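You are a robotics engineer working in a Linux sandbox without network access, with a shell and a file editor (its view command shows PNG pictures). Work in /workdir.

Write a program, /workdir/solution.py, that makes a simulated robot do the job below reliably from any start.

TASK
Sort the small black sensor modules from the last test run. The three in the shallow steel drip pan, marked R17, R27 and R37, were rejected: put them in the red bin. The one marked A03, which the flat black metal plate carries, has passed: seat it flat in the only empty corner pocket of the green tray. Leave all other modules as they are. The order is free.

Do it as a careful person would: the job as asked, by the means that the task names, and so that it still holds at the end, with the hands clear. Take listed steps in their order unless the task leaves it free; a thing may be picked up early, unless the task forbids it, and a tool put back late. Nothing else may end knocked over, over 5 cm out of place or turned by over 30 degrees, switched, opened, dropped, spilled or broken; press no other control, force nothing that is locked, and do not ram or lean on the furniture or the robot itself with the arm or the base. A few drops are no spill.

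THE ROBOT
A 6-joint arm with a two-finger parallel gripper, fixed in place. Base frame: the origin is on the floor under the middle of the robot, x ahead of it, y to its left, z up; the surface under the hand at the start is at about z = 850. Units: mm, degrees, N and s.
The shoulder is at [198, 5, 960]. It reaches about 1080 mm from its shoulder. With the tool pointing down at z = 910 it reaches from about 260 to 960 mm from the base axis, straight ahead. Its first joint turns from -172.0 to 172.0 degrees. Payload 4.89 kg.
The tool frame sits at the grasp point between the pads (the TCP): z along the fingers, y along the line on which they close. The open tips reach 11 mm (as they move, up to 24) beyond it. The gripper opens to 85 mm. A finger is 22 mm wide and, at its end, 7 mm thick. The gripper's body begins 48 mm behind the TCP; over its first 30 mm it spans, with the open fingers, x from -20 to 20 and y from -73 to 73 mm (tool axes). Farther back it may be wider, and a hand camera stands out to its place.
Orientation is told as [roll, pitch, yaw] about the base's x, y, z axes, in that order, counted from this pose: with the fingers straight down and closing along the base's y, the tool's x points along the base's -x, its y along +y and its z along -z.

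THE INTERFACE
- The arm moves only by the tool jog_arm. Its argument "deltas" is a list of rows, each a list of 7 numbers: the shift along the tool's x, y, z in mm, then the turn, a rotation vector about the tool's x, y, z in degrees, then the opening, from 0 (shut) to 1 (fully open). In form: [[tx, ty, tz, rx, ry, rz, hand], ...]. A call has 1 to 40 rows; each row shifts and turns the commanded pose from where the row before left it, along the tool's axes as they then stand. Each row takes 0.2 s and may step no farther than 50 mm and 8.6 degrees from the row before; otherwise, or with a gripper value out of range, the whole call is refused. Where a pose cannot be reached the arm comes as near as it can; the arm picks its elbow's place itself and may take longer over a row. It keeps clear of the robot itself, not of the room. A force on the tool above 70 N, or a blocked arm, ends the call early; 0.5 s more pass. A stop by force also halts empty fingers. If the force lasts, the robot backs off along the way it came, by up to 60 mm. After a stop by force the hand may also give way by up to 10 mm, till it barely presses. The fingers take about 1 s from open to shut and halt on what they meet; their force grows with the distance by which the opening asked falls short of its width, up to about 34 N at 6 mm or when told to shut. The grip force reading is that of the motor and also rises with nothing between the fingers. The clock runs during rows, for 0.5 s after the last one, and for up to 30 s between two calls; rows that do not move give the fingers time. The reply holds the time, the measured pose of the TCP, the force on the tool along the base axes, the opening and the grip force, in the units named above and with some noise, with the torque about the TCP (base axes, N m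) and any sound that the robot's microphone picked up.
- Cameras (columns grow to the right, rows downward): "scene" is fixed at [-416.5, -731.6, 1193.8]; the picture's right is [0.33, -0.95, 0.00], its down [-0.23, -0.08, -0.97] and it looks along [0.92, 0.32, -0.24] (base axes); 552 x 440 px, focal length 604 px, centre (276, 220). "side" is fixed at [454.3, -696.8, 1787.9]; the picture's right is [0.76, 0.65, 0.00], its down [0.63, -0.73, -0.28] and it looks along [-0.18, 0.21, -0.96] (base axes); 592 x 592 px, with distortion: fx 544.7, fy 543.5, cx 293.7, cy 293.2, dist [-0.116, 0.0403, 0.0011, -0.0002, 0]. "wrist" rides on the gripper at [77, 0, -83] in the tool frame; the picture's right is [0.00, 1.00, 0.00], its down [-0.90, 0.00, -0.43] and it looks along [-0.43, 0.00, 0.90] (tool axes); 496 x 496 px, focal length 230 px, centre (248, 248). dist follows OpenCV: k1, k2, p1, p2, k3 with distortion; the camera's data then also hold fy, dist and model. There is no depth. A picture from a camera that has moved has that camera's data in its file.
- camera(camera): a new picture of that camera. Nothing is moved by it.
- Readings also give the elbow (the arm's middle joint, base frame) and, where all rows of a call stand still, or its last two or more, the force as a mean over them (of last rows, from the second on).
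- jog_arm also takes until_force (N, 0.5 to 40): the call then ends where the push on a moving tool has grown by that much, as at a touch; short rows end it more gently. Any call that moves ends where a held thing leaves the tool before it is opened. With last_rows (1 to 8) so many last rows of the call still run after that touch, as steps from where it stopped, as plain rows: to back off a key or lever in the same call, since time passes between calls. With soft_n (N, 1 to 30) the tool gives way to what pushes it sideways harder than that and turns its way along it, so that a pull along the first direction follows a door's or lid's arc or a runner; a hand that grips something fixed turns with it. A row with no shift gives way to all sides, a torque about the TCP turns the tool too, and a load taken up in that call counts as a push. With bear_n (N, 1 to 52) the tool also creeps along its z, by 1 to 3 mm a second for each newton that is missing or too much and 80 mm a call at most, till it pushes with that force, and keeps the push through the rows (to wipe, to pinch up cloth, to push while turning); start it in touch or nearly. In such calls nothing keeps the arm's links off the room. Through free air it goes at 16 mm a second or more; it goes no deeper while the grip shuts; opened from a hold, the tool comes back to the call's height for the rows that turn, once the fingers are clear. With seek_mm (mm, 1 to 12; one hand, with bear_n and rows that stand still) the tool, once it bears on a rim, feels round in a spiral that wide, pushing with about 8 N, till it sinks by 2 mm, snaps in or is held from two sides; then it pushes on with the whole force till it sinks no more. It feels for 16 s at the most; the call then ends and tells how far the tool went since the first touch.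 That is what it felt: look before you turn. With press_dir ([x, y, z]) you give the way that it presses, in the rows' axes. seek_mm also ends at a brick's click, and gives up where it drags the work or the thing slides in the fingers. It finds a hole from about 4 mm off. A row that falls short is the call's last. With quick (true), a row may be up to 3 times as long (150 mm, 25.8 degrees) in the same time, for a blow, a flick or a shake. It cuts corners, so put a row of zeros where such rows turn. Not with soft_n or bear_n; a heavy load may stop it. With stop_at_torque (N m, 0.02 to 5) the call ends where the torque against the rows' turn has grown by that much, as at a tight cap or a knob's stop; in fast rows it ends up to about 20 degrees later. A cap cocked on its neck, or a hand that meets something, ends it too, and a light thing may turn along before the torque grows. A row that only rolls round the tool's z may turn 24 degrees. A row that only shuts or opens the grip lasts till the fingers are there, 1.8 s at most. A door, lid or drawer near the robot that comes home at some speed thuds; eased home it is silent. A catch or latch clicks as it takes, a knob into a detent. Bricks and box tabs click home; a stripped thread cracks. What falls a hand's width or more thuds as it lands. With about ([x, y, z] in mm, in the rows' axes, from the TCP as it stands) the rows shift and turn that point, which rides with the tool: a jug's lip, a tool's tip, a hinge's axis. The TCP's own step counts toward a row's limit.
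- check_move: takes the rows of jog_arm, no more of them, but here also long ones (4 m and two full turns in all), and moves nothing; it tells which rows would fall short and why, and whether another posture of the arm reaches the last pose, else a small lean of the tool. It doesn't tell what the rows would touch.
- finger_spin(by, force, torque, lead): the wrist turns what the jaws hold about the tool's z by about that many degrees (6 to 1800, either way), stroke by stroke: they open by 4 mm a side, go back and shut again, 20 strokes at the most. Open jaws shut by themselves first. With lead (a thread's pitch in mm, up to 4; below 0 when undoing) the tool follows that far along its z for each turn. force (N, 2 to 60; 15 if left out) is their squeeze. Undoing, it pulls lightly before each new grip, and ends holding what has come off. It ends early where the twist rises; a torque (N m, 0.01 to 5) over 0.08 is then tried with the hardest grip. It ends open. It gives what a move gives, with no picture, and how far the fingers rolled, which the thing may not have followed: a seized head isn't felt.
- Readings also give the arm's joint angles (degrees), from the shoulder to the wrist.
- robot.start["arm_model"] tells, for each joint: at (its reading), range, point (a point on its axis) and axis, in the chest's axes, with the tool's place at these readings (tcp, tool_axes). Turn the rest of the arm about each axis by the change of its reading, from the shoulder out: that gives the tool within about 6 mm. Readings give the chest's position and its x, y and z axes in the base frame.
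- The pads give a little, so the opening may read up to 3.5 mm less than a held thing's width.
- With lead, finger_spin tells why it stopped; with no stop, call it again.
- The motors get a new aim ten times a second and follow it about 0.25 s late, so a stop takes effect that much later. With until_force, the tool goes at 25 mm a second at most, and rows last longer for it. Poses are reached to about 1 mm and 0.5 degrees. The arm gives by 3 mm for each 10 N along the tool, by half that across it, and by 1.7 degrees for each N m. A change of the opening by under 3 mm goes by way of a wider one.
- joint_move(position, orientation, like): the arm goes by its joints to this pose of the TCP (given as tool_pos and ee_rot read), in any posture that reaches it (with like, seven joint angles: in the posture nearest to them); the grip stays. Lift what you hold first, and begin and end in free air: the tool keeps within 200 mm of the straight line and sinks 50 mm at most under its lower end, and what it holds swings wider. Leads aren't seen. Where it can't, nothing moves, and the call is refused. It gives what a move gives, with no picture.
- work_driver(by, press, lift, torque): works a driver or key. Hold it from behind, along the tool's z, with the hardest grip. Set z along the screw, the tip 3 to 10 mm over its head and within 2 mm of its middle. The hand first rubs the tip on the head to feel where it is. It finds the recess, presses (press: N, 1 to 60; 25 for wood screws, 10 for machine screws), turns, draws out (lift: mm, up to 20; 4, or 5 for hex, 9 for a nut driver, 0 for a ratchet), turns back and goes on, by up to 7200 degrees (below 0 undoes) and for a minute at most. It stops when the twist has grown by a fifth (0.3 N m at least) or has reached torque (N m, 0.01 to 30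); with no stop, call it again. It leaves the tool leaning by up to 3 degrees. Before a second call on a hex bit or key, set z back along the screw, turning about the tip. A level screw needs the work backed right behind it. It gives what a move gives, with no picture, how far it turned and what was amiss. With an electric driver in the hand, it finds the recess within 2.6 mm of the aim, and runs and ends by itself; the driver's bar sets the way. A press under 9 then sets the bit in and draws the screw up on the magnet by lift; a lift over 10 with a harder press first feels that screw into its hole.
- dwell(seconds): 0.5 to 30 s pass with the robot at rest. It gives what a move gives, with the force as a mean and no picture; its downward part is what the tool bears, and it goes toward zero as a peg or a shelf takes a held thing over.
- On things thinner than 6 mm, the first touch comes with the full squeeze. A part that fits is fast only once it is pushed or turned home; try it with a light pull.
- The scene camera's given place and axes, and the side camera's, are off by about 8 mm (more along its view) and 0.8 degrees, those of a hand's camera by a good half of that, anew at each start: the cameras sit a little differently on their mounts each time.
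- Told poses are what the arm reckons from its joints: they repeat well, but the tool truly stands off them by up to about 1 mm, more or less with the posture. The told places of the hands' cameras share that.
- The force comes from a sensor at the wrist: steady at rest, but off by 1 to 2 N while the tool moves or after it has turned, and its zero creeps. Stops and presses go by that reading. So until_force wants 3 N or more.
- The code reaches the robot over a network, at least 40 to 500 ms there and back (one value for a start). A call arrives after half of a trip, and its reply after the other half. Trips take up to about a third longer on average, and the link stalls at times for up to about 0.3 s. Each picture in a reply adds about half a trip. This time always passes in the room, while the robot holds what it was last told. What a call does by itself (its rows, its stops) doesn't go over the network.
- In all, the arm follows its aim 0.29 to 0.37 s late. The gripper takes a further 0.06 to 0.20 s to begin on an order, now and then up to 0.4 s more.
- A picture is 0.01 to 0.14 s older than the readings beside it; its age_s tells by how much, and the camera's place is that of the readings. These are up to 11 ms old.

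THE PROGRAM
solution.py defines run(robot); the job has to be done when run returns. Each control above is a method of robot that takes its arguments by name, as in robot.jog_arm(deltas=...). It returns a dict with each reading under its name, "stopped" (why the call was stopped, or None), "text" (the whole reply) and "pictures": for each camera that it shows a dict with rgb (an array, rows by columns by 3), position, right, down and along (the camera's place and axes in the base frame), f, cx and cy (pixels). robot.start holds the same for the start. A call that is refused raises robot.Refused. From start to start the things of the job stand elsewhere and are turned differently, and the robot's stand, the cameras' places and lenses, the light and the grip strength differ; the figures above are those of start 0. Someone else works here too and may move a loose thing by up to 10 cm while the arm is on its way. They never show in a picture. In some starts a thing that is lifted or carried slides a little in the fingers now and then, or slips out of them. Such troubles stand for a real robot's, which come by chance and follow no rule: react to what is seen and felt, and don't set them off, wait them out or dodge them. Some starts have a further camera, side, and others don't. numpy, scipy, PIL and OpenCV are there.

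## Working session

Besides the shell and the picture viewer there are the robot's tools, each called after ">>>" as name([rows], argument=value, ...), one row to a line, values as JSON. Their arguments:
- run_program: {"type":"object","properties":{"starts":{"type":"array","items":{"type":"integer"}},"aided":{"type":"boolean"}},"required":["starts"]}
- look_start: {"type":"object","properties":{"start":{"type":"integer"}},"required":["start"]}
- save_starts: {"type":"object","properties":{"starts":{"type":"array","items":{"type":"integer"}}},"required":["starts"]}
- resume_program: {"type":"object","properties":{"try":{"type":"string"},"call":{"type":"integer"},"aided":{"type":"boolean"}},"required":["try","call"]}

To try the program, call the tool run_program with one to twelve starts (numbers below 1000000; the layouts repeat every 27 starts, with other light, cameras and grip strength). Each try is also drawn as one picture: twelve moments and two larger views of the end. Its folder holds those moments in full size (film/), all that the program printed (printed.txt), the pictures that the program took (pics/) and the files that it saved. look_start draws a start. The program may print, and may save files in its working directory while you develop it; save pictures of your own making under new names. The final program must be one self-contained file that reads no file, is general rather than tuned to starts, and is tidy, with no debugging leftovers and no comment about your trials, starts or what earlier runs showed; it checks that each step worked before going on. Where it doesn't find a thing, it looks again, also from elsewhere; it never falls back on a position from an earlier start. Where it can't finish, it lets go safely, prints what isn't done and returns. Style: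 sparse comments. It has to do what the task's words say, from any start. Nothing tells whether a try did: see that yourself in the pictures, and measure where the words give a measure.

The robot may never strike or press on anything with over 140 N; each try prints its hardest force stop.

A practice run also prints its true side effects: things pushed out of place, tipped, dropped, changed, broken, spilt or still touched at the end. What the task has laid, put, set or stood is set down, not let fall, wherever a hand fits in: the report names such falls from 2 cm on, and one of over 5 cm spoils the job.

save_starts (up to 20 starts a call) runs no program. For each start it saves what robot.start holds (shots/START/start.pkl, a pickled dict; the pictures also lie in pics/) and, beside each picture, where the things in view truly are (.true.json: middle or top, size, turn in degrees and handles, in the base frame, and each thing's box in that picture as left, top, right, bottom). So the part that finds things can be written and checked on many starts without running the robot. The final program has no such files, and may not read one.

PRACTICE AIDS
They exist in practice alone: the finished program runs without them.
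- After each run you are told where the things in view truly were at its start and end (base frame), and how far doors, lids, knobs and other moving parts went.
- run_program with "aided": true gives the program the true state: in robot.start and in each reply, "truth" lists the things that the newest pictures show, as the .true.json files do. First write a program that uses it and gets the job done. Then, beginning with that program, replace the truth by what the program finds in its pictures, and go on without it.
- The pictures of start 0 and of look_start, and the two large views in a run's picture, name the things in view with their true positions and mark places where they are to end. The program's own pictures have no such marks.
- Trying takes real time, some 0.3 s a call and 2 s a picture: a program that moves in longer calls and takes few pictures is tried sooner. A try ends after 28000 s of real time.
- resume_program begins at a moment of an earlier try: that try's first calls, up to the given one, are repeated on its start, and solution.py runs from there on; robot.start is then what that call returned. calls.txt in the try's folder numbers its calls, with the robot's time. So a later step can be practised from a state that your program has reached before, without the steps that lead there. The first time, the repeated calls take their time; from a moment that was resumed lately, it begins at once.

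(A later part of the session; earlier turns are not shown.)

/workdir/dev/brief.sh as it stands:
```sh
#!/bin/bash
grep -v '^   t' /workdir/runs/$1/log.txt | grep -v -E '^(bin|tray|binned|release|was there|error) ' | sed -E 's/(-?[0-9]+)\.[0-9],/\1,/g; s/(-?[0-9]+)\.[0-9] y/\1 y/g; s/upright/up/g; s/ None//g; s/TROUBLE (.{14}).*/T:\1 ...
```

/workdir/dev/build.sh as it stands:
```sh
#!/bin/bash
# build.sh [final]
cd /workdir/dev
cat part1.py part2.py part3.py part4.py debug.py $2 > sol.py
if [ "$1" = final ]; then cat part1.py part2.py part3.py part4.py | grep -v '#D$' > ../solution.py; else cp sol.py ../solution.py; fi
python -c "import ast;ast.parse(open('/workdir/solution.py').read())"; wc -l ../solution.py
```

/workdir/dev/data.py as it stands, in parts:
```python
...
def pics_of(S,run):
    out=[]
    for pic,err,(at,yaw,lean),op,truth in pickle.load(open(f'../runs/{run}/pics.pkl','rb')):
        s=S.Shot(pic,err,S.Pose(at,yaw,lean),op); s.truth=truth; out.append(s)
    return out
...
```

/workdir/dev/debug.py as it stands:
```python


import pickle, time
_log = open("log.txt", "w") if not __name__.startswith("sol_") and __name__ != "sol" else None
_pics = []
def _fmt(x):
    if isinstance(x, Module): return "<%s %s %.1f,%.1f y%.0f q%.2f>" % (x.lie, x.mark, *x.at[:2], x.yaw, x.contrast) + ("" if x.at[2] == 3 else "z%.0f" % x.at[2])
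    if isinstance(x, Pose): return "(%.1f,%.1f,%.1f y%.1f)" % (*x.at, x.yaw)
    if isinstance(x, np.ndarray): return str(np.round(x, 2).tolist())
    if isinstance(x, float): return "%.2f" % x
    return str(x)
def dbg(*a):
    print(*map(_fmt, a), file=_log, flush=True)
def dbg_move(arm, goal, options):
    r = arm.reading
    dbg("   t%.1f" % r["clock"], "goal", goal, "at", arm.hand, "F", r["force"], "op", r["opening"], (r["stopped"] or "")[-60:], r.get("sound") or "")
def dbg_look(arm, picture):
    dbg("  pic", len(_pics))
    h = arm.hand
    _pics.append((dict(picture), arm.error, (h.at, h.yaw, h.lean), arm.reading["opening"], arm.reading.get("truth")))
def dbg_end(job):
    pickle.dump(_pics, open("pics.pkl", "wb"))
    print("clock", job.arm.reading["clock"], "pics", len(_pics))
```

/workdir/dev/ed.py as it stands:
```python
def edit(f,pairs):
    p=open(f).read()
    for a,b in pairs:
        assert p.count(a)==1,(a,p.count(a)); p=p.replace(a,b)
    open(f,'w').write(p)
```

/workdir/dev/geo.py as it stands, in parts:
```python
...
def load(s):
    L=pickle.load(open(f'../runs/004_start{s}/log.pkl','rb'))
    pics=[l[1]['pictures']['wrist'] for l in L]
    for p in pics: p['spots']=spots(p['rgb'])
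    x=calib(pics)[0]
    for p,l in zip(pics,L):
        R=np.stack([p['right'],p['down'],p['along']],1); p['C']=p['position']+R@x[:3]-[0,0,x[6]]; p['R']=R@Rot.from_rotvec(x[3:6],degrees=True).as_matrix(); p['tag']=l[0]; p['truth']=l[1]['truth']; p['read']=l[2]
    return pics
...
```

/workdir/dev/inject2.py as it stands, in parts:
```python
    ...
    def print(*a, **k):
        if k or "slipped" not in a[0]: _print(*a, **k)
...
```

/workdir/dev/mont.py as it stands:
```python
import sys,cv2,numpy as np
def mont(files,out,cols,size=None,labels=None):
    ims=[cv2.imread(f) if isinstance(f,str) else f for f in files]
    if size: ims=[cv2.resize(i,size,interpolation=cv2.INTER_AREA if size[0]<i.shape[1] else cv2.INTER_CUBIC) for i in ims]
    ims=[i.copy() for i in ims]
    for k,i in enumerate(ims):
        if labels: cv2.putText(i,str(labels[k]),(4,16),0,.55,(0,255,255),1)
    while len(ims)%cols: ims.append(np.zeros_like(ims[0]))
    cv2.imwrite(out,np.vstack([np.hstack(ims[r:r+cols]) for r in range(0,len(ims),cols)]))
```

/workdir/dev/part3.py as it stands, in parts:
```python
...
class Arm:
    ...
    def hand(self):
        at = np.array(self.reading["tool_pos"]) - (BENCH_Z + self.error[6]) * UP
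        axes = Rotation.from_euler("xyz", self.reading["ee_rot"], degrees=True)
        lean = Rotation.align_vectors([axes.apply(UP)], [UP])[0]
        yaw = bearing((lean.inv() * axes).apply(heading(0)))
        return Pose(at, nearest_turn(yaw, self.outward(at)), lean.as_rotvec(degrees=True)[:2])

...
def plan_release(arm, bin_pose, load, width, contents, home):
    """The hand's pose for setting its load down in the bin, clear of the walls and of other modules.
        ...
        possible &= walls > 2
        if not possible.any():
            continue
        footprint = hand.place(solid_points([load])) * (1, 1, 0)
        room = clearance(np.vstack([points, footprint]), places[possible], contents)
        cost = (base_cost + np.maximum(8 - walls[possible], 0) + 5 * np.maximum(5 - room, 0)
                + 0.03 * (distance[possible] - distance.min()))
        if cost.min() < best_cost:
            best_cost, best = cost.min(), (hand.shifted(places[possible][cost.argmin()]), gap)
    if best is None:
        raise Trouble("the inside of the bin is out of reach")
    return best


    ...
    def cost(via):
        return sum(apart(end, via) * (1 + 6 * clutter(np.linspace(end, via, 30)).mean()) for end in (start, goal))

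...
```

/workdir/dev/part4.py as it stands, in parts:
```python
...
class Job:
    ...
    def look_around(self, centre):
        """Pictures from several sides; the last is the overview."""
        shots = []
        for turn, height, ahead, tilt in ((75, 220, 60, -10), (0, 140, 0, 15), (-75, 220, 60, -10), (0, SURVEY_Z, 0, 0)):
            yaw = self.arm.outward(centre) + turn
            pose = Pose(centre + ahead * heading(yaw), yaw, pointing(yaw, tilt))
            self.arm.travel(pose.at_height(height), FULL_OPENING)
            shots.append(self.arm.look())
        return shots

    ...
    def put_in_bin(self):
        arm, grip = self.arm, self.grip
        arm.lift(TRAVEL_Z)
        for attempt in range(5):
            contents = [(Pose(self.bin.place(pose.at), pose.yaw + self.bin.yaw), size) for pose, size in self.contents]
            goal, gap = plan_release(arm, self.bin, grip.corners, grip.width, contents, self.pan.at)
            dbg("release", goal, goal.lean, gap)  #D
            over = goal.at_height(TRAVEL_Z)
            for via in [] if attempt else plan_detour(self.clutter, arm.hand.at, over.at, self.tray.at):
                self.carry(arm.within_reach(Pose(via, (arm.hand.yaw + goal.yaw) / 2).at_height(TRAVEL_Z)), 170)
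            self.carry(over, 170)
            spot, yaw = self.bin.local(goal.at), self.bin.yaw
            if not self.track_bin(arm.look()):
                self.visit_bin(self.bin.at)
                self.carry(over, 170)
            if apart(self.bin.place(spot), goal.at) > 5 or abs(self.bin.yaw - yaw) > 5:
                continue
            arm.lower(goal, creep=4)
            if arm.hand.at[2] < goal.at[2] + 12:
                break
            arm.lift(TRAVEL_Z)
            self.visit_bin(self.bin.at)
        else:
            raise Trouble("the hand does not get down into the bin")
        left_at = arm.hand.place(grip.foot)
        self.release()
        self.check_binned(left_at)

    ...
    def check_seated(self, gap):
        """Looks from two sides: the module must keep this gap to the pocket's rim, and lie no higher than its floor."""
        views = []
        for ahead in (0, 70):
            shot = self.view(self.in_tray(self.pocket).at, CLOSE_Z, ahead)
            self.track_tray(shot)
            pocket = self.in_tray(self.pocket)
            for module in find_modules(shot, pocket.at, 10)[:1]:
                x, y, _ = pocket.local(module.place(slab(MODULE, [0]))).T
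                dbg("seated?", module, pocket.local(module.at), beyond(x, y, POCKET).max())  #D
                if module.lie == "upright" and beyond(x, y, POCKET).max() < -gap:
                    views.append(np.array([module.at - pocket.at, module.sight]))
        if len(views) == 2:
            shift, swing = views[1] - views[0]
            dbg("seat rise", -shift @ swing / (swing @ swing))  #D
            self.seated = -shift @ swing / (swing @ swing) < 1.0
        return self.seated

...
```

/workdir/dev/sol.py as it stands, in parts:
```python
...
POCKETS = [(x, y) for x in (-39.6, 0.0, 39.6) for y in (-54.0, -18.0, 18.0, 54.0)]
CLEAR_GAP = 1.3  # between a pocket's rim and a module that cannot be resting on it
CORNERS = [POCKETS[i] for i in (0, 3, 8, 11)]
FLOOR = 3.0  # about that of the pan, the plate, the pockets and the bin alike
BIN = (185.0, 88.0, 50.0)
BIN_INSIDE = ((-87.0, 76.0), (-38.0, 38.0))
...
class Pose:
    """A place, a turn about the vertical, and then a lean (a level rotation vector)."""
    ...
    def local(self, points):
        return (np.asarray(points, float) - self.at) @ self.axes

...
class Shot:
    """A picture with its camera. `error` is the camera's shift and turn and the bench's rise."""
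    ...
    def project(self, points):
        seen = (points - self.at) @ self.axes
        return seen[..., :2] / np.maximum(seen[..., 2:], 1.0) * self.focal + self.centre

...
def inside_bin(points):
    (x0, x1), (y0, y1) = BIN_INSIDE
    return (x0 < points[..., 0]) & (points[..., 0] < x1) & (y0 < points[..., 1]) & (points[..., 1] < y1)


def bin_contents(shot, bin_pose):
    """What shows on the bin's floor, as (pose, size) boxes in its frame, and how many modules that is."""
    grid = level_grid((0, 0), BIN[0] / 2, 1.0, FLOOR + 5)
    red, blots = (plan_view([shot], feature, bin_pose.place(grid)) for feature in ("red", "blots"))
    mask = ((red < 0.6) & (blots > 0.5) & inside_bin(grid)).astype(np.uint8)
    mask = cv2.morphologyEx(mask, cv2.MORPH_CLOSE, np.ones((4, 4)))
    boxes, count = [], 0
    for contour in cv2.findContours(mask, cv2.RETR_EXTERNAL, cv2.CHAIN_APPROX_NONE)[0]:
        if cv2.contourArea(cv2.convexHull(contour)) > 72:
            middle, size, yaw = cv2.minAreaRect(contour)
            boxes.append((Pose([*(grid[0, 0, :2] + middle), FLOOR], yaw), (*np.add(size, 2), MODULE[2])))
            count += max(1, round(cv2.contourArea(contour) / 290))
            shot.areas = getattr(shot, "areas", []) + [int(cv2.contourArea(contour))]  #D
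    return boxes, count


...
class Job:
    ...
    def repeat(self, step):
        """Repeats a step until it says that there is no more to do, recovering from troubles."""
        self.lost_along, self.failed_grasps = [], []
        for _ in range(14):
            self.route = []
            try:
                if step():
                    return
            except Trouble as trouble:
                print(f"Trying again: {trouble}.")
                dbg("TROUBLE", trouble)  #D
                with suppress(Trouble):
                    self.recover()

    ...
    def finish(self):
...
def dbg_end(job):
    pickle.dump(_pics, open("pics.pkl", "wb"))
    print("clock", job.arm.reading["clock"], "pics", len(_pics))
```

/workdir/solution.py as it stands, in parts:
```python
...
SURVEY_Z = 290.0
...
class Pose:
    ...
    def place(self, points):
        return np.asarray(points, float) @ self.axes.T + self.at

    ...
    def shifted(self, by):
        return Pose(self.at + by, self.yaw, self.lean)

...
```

View /tmp/m.png

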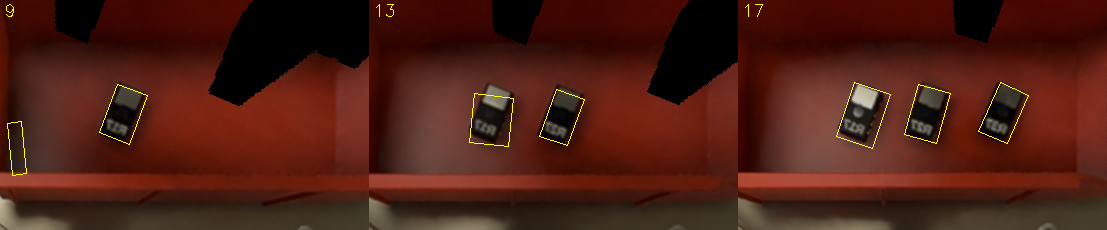

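```bash
cd /workdir/dev; python - <<'E'
from ed import edit
edit('part1.py',[('''        if cv2.contourArea(cv2.convexHull(contour)) > 72:
            middle, size, yaw = cv2.minAreaRect(contour)
''','''        middle, size, yaw = cv2.minAreaRect(contour)
        if min(size) > 6 and cv2.contourArea(cv2.convexHull(contour)) > 72:
'''),('''CLEAR_GAP = 1.3  # between a pocket's rim and a module that cannot be resting on it
CORNERS = [POCKETS[i] for i in (0, 3, 8, 11)]
''','''CORNERS = [POCKETS[i] for i in (0, 3, 8, 11)]
CLEAR_GAP = 1.3  # between a pocket's rim and a module that cannot be resting on it
''')])
edit('part4.py',[('''    except Trouble as trouble:
        print(f"Stopping: {trouble}.")
    finally:
        job.finish()
        dbg_end(job)  #D''','''    except Exception as trouble:
        print(f"Stopping: {trouble}.")
    job.finish()
    dbg_end(job)  #D''')])
E
./build.sh; cat > t20.py <<'E'
from data import *
import sol as S, sol_old as O, re, glob
n=0
for p in sorted(glob.glob('../runs/01[3-9]*/pics.pkl')):
    run=p.split('/')[2]; P=pickle.load(open(p,'rb')); b=None
    for l in open(f'../runs/{run}/log.txt'):
        if l.startswith('  pic'): k=int(l.split()[1])
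        if l.startswith('bin ('): b=[float(x) for x in re.findall(r'-?[\d.]+',l)]
        if l.startswith('stock'):
            pic,err,(at,yaw,lean),op,truth=P[k]; s=S.Shot(pic,err,S.Pose(at,yaw,lean),op); B=S.Pose(b[:3],b[3]); n+=1
            c=[M.bin_contents(s,B)[1] for M in (O,S)]
            t=truth and sum(bool(S.inside_bin(B.local(x['centre']))) for x in truth if x['name'].startswith('rejected'))
            if c[0]!=c[1] or (truth and t!=c[1]): print(run,k,c,t,end='; ')
print(n)
E
python t20.py; ./build.sh final; python - <<'E'
import ast,re,builtins
src=open('/workdir/solution.py').read(); t=ast.parse(src)
names=set()
for n in ast.walk(t):
    if isinstance(n,(ast.FunctionDef,ast.ClassDef)): names.add(n.name)
    if isinstance(n,ast.Name) and isinstance(n.ctx,ast.Store): names.add(n.id)
    if isinstance(n,ast.Attribute) and isinstance(n.ctx,ast.Store): names.add(n.attr)
    if isinstance(n,ast.alias): names.add(n.asname or n.name)
    if isinstance(n,ast.arg): names.add(n.arg)
print('once',[n for n in names if len(re.findall(r'\b%s\b'%n,src))<2])
print('undefined',{n.id for n in ast.walk(t) if isinstance(n,ast.Name) and n.id not in names and not hasattr(builtins,n.id)})
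for f in ast.walk(t):
    if isinstance(f,ast.FunctionDef):
        st={n.id for n in ast.walk(f) if isinstance(n,ast.Name) and isinstance(n.ctx,ast.Store)}|{a.arg for a in f.args.args}
        ld={n.id for n in ast.walk(f) if isinstance(n,ast.Name) and isinstance(n.ctx,ast.Load)}
        if st-ld-{'_','self'}: print('unused',f.name,st-ld-{'_','self'})
defs={}
for f in ast.walk(t):
    if isinstance(f,ast.FunctionDef): defs.setdefault(f.name,[]).append(f)
for c in ast.walk(t):
    if isinstance(c,ast.Call):
        nm=c.func.attr if isinstance(c.func,ast.Attribute) else getattr(c.func,'id',None)
        if len(defs.get(nm,[]))==1 and not any(isinstance(a,ast.Starred) for a in c.args):
            f=defs[nm][0]; a=[x.arg for x in f.args.args if x.arg!='self']; kw=[k.arg for k in c.keywords if k.arg]
            if len(c.args)>len(a) or len(c.args)+len(kw)<len(a)-len(f.args.defaults) or (not f.args.kwarg and set(kw)-set(a)): print('call',nm,c.lineno)
print('long',[(i+1,len(l)) for i,l in enumerate(src.split('\n')) if len(l)>118]); print(re.findall(r'dbg|#D|open\(',src))
E
```

```text
1324 ../solution.py
017_start5 37 [2, 2] 3; 017_start5 38 [2, 2] 3; 018_start60 9 [2, 1] None; 84
1280 ../solution.py
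once ['run']
undefined {'trouble', 'refusal'}
unused put_in_bin {'gap'}
long [(903, 121), (1099, 119), (1161, 120)]
[]
```

```bash
cd /workdir/dev; sed -n '903p;1099p;1161p' ../solution.py; python - <<'E'
from ed import edit
edit('part3.py',[('''cost.min(), (hand.shifted(places[possible][cost.argmin()]), gap)''','''cost.min(), hand.shifted(places[possible][cost.argmin()])''')])
edit('part4.py',[('''            goal, gap = plan_release(''','''            goal = plan_release('''),('goal.lean, gap)  #D','goal.lean)  #D'),
('''        for turn, height, ahead, tilt in ((75, 220, 60, -10), (0, 140, 0, 15), (-75, 220, 60, -10), (0, SURVEY_Z, 0, 0)):
''','''        views = (75, 220, 60, -10), (0, 140, 0, 15), (-75, 220, 60, -10), (0, SURVEY_Z, 0, 0)
        for turn, height, ahead, tilt in views:
'''),
('''            contents = [(Pose(self.bin.place(pose.at), pose.yaw + self.bin.yaw), size) for pose, size in self.contents]
''','''            contents = [(Pose(self.bin.place(pose.at), pose.yaw + self.bin.yaw), size)
                        for pose, size in self.contents]
'''),
('''"""Looks from two sides: the module must keep this gap to the pocket's rim, and lie no higher than its floor."""''','''"""Looks from two sides: the module must keep this gap to the pocket's rim, and lie on its floor."""''')])
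E
./build.sh; for s in 57 61 62; do grep -B3 -A1 'slipped' ../runs/018_start$s/log.txt | cut -c1-150; ./brief.sh 018_start$s 150 | grep -A7 'T:the module sli'; done
```

```text
        for turn, height, ahead, tilt in ((75, 220, 60, -10), (0, 140, 0, 15), (-75, 220, 60, -10), (0, SURVEY_Z, 0, 0)):
            contents = [(Pose(self.bin.place(pose.at), pose.yaw + self.bin.yaw), size) for pose, size in self.contents]
        """Looks from two sides: the module must keep this gap to the pocket's rim, and lie no higher than its floor."""
1326 ../solution.py
   t98.5 goal (417.0,-446.6,96.0 y-45.4) at (416.7,-446.7,96.2 y-45.4) F [0.1, -0.1, -0.2] op 15.00  
release (896.5,-477.1,37.0 y40.7) [-5.56, -19.21] 4
   t102.3 goal (582.6,-556.0,96.0 y-2.3) at (582.5,-557.3,95.5 y-2.5) F [-0.4, 1.5, 4.0] op 0.00 ng left the tool; the commanded pose is now the measu
TROUBLE the module slipped out of the fingers
   t105.4 goal (427.6,-463.7,110.0 y-51.6) at (427.4,-463.9,110.4 y-51.5) F [0.3, 0.1, -0.3] op 59.80  
 12;close <up R27 416,-447 y315 q0.92>;grip (416,-447,27 y-45.4) ground 3.59 tips 4.15 op 15.00;T:the module sli
 13;search <up R17 438,-411 y315 q0.94> +0
 14;close <up R17 438,-411 y315 q0.92>;grip (438,-411,27 y-44.8) ground 3.68 tips 4.09 op 15.30
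 15
 16;stock 2 [211, 208]
 17;search +0
 18;search <up R27 563,-543 y-5 q0.80> <back 498,-492 y87 q0.67> +1
 19;close <up R27 563,-545 y-7 q0.95>;grip (563,-545,27 y-6.8) ground -0.17 tips 0.34 op 15.30
   t132.2 goal (306.0,-389.5,96.0 y-44.0) at (305.8,-389.0,96.2 y-44.0) F [0.2, -0.4, -0.2] op 14.80  
release (898.5,-357.7,30.1 y62.3) [-3.98, -9.17] 0
   t136.3 goal (527.2,-484.7,96.0 y9.2) at (527.0,-484.9,95.9 y9.2) F [-1.8, 0.4, -1.9] op 0.00 ng left the tool; the commanded pose is now the measur
TROUBLE the module slipped out of the fingers
   t139.9 goal (358.1,-390.1,110.0 y-52.6) at (358.3,-390.1,110.1 y-52.6) F [0.4, -0.2, -0.1] op 60.00  
 18;close <up R37 305,-389 y316 q0.92>;grip (305,-389,27 y-44.1) ground 2.62 tips 3.14 op 15.20;T:the module sli
 19;search +0
 20;search <up R37 513,-476 y5 q0.65> <back 429,-420 y92 q0.68> +1
 21;close <up R37 513,-477 y4 q0.85>;grip (513,-477,27 y3.8) ground -0.85 tips -0.25 op 14.80
 22
 23;stock 3 [198, 209, 201]
 24;search +0
 25;search <back 429,-419 y94 q0.67> +1
   t53.0 goal (368.4,-481.6,96.0 y-44.2) at (368.0,-481.4,95.3 y-44.2) F [0.0, -0.2, -0.6] op 14.80  
release (707.3,-573.7,28.2 y-6.3) [-0.0, -0.0] 0
   t56.7 goal (510.8,-617.2,96.0 y-25.3) at (510.8,-617.9,96.0 y-25.4) F [1.0, 0.4, 0.1] op 0.00 ng left the tool; the commanded pose is now the measu
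TROUBLE the module slipped out of the fingers
   t59.4 goal (353.6,-535.4,110.0 y-61.2) at (353.3,-535.9,110.3 y-61.3) F [-0.8, 0.6, -0.9] op 60.80  
 7;close <up R17 368,-481 y316 q0.92>;grip (368,-481,27 y-44.4) ground 4.21 tips 4.83 op 14.80;T:the module sli
 8;search <up R27 346,-516 y315 q0.85> <up R37 304,-530 y316 q0.85> +0
 9;close <up R27 347,-516 y315 q0.92>;grip (347,-516,27 y-44.8) ground 4.17 tips 4.58 op 15.20
 10
 11;stock 1 [209]
 12;search <up R37 304,-530 y316 q0.83> +0
 13;close <up R37 304,-531 y315 q0.93>;grip (304,-531,27 y-44.6) ground 4.30 tips 4.85 op 14.80
 14
```

```bash
cd /workdir/dev; ./brief.sh 018_start61 150 | sed -n 25,31p; ./brief.sh 018_start57 150 | sed -n 22,29p; cat > t21.py <<'E'
from data import *
import sol as S
ims=[];lab=[]
for run,ks,at in (('018_start61',(20,26,27),(429,-420,6)),('018_start57',(18,),(498,-492,6))):
    sh=pics_of(S,run)
    for k in ks:
        s=sh[k]; im=s.rgb[...,::-1].astype(np.uint8).copy(); cv2.circle(im,tuple(s.project(np.array(at,float)).astype(int).tolist()),35,(0,255,255)); ims.append(cv2.resize(im[:400],None,fx=.75,fy=.75)); lab.append(str(k))
mont(ims,'/tmp/m.png',4,None,lab)
E
python t21.py
```

```text
 24;search +0
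 25;search <back 429,-419 y94 q0.67> +1
 26
 27;examine
 28;search +0
 29;search +0
 30;search <up A03 184,-495 y314 q-0.36> +0
 21;stock 3 [185, 498]
 22;search +0
 23;search <back 498,-493 y90 q0.67> +1
 24
 25;examine
 26;search +1
 27;search +0
 28;search <up A03 253,-567 y314 q-0.25> +0
```

View /tmp/m.png

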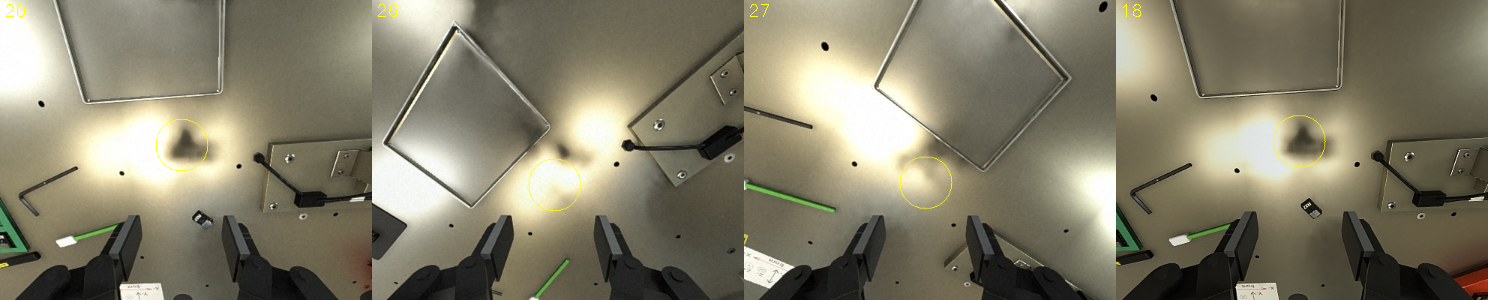

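```bash
cd /workdir/dev; ./build.sh final; cp ../solution.py final_v1.py; tail -n 12 ../solution.py
```

```text
1282 ../solution.py
            print("Not done: A03 is not seated in the green tray.")
        if self.seated and self.binned >= len(REJECTED):
            print("Done: the rejected modules are in the red bin and A03 is seated in the green tray.")


def run(robot):
    job = Job(robot)
    try:
        job.sort()
    except Exception as trouble:
        print(f"Stopping: {trouble}.")
    job.finish()
```

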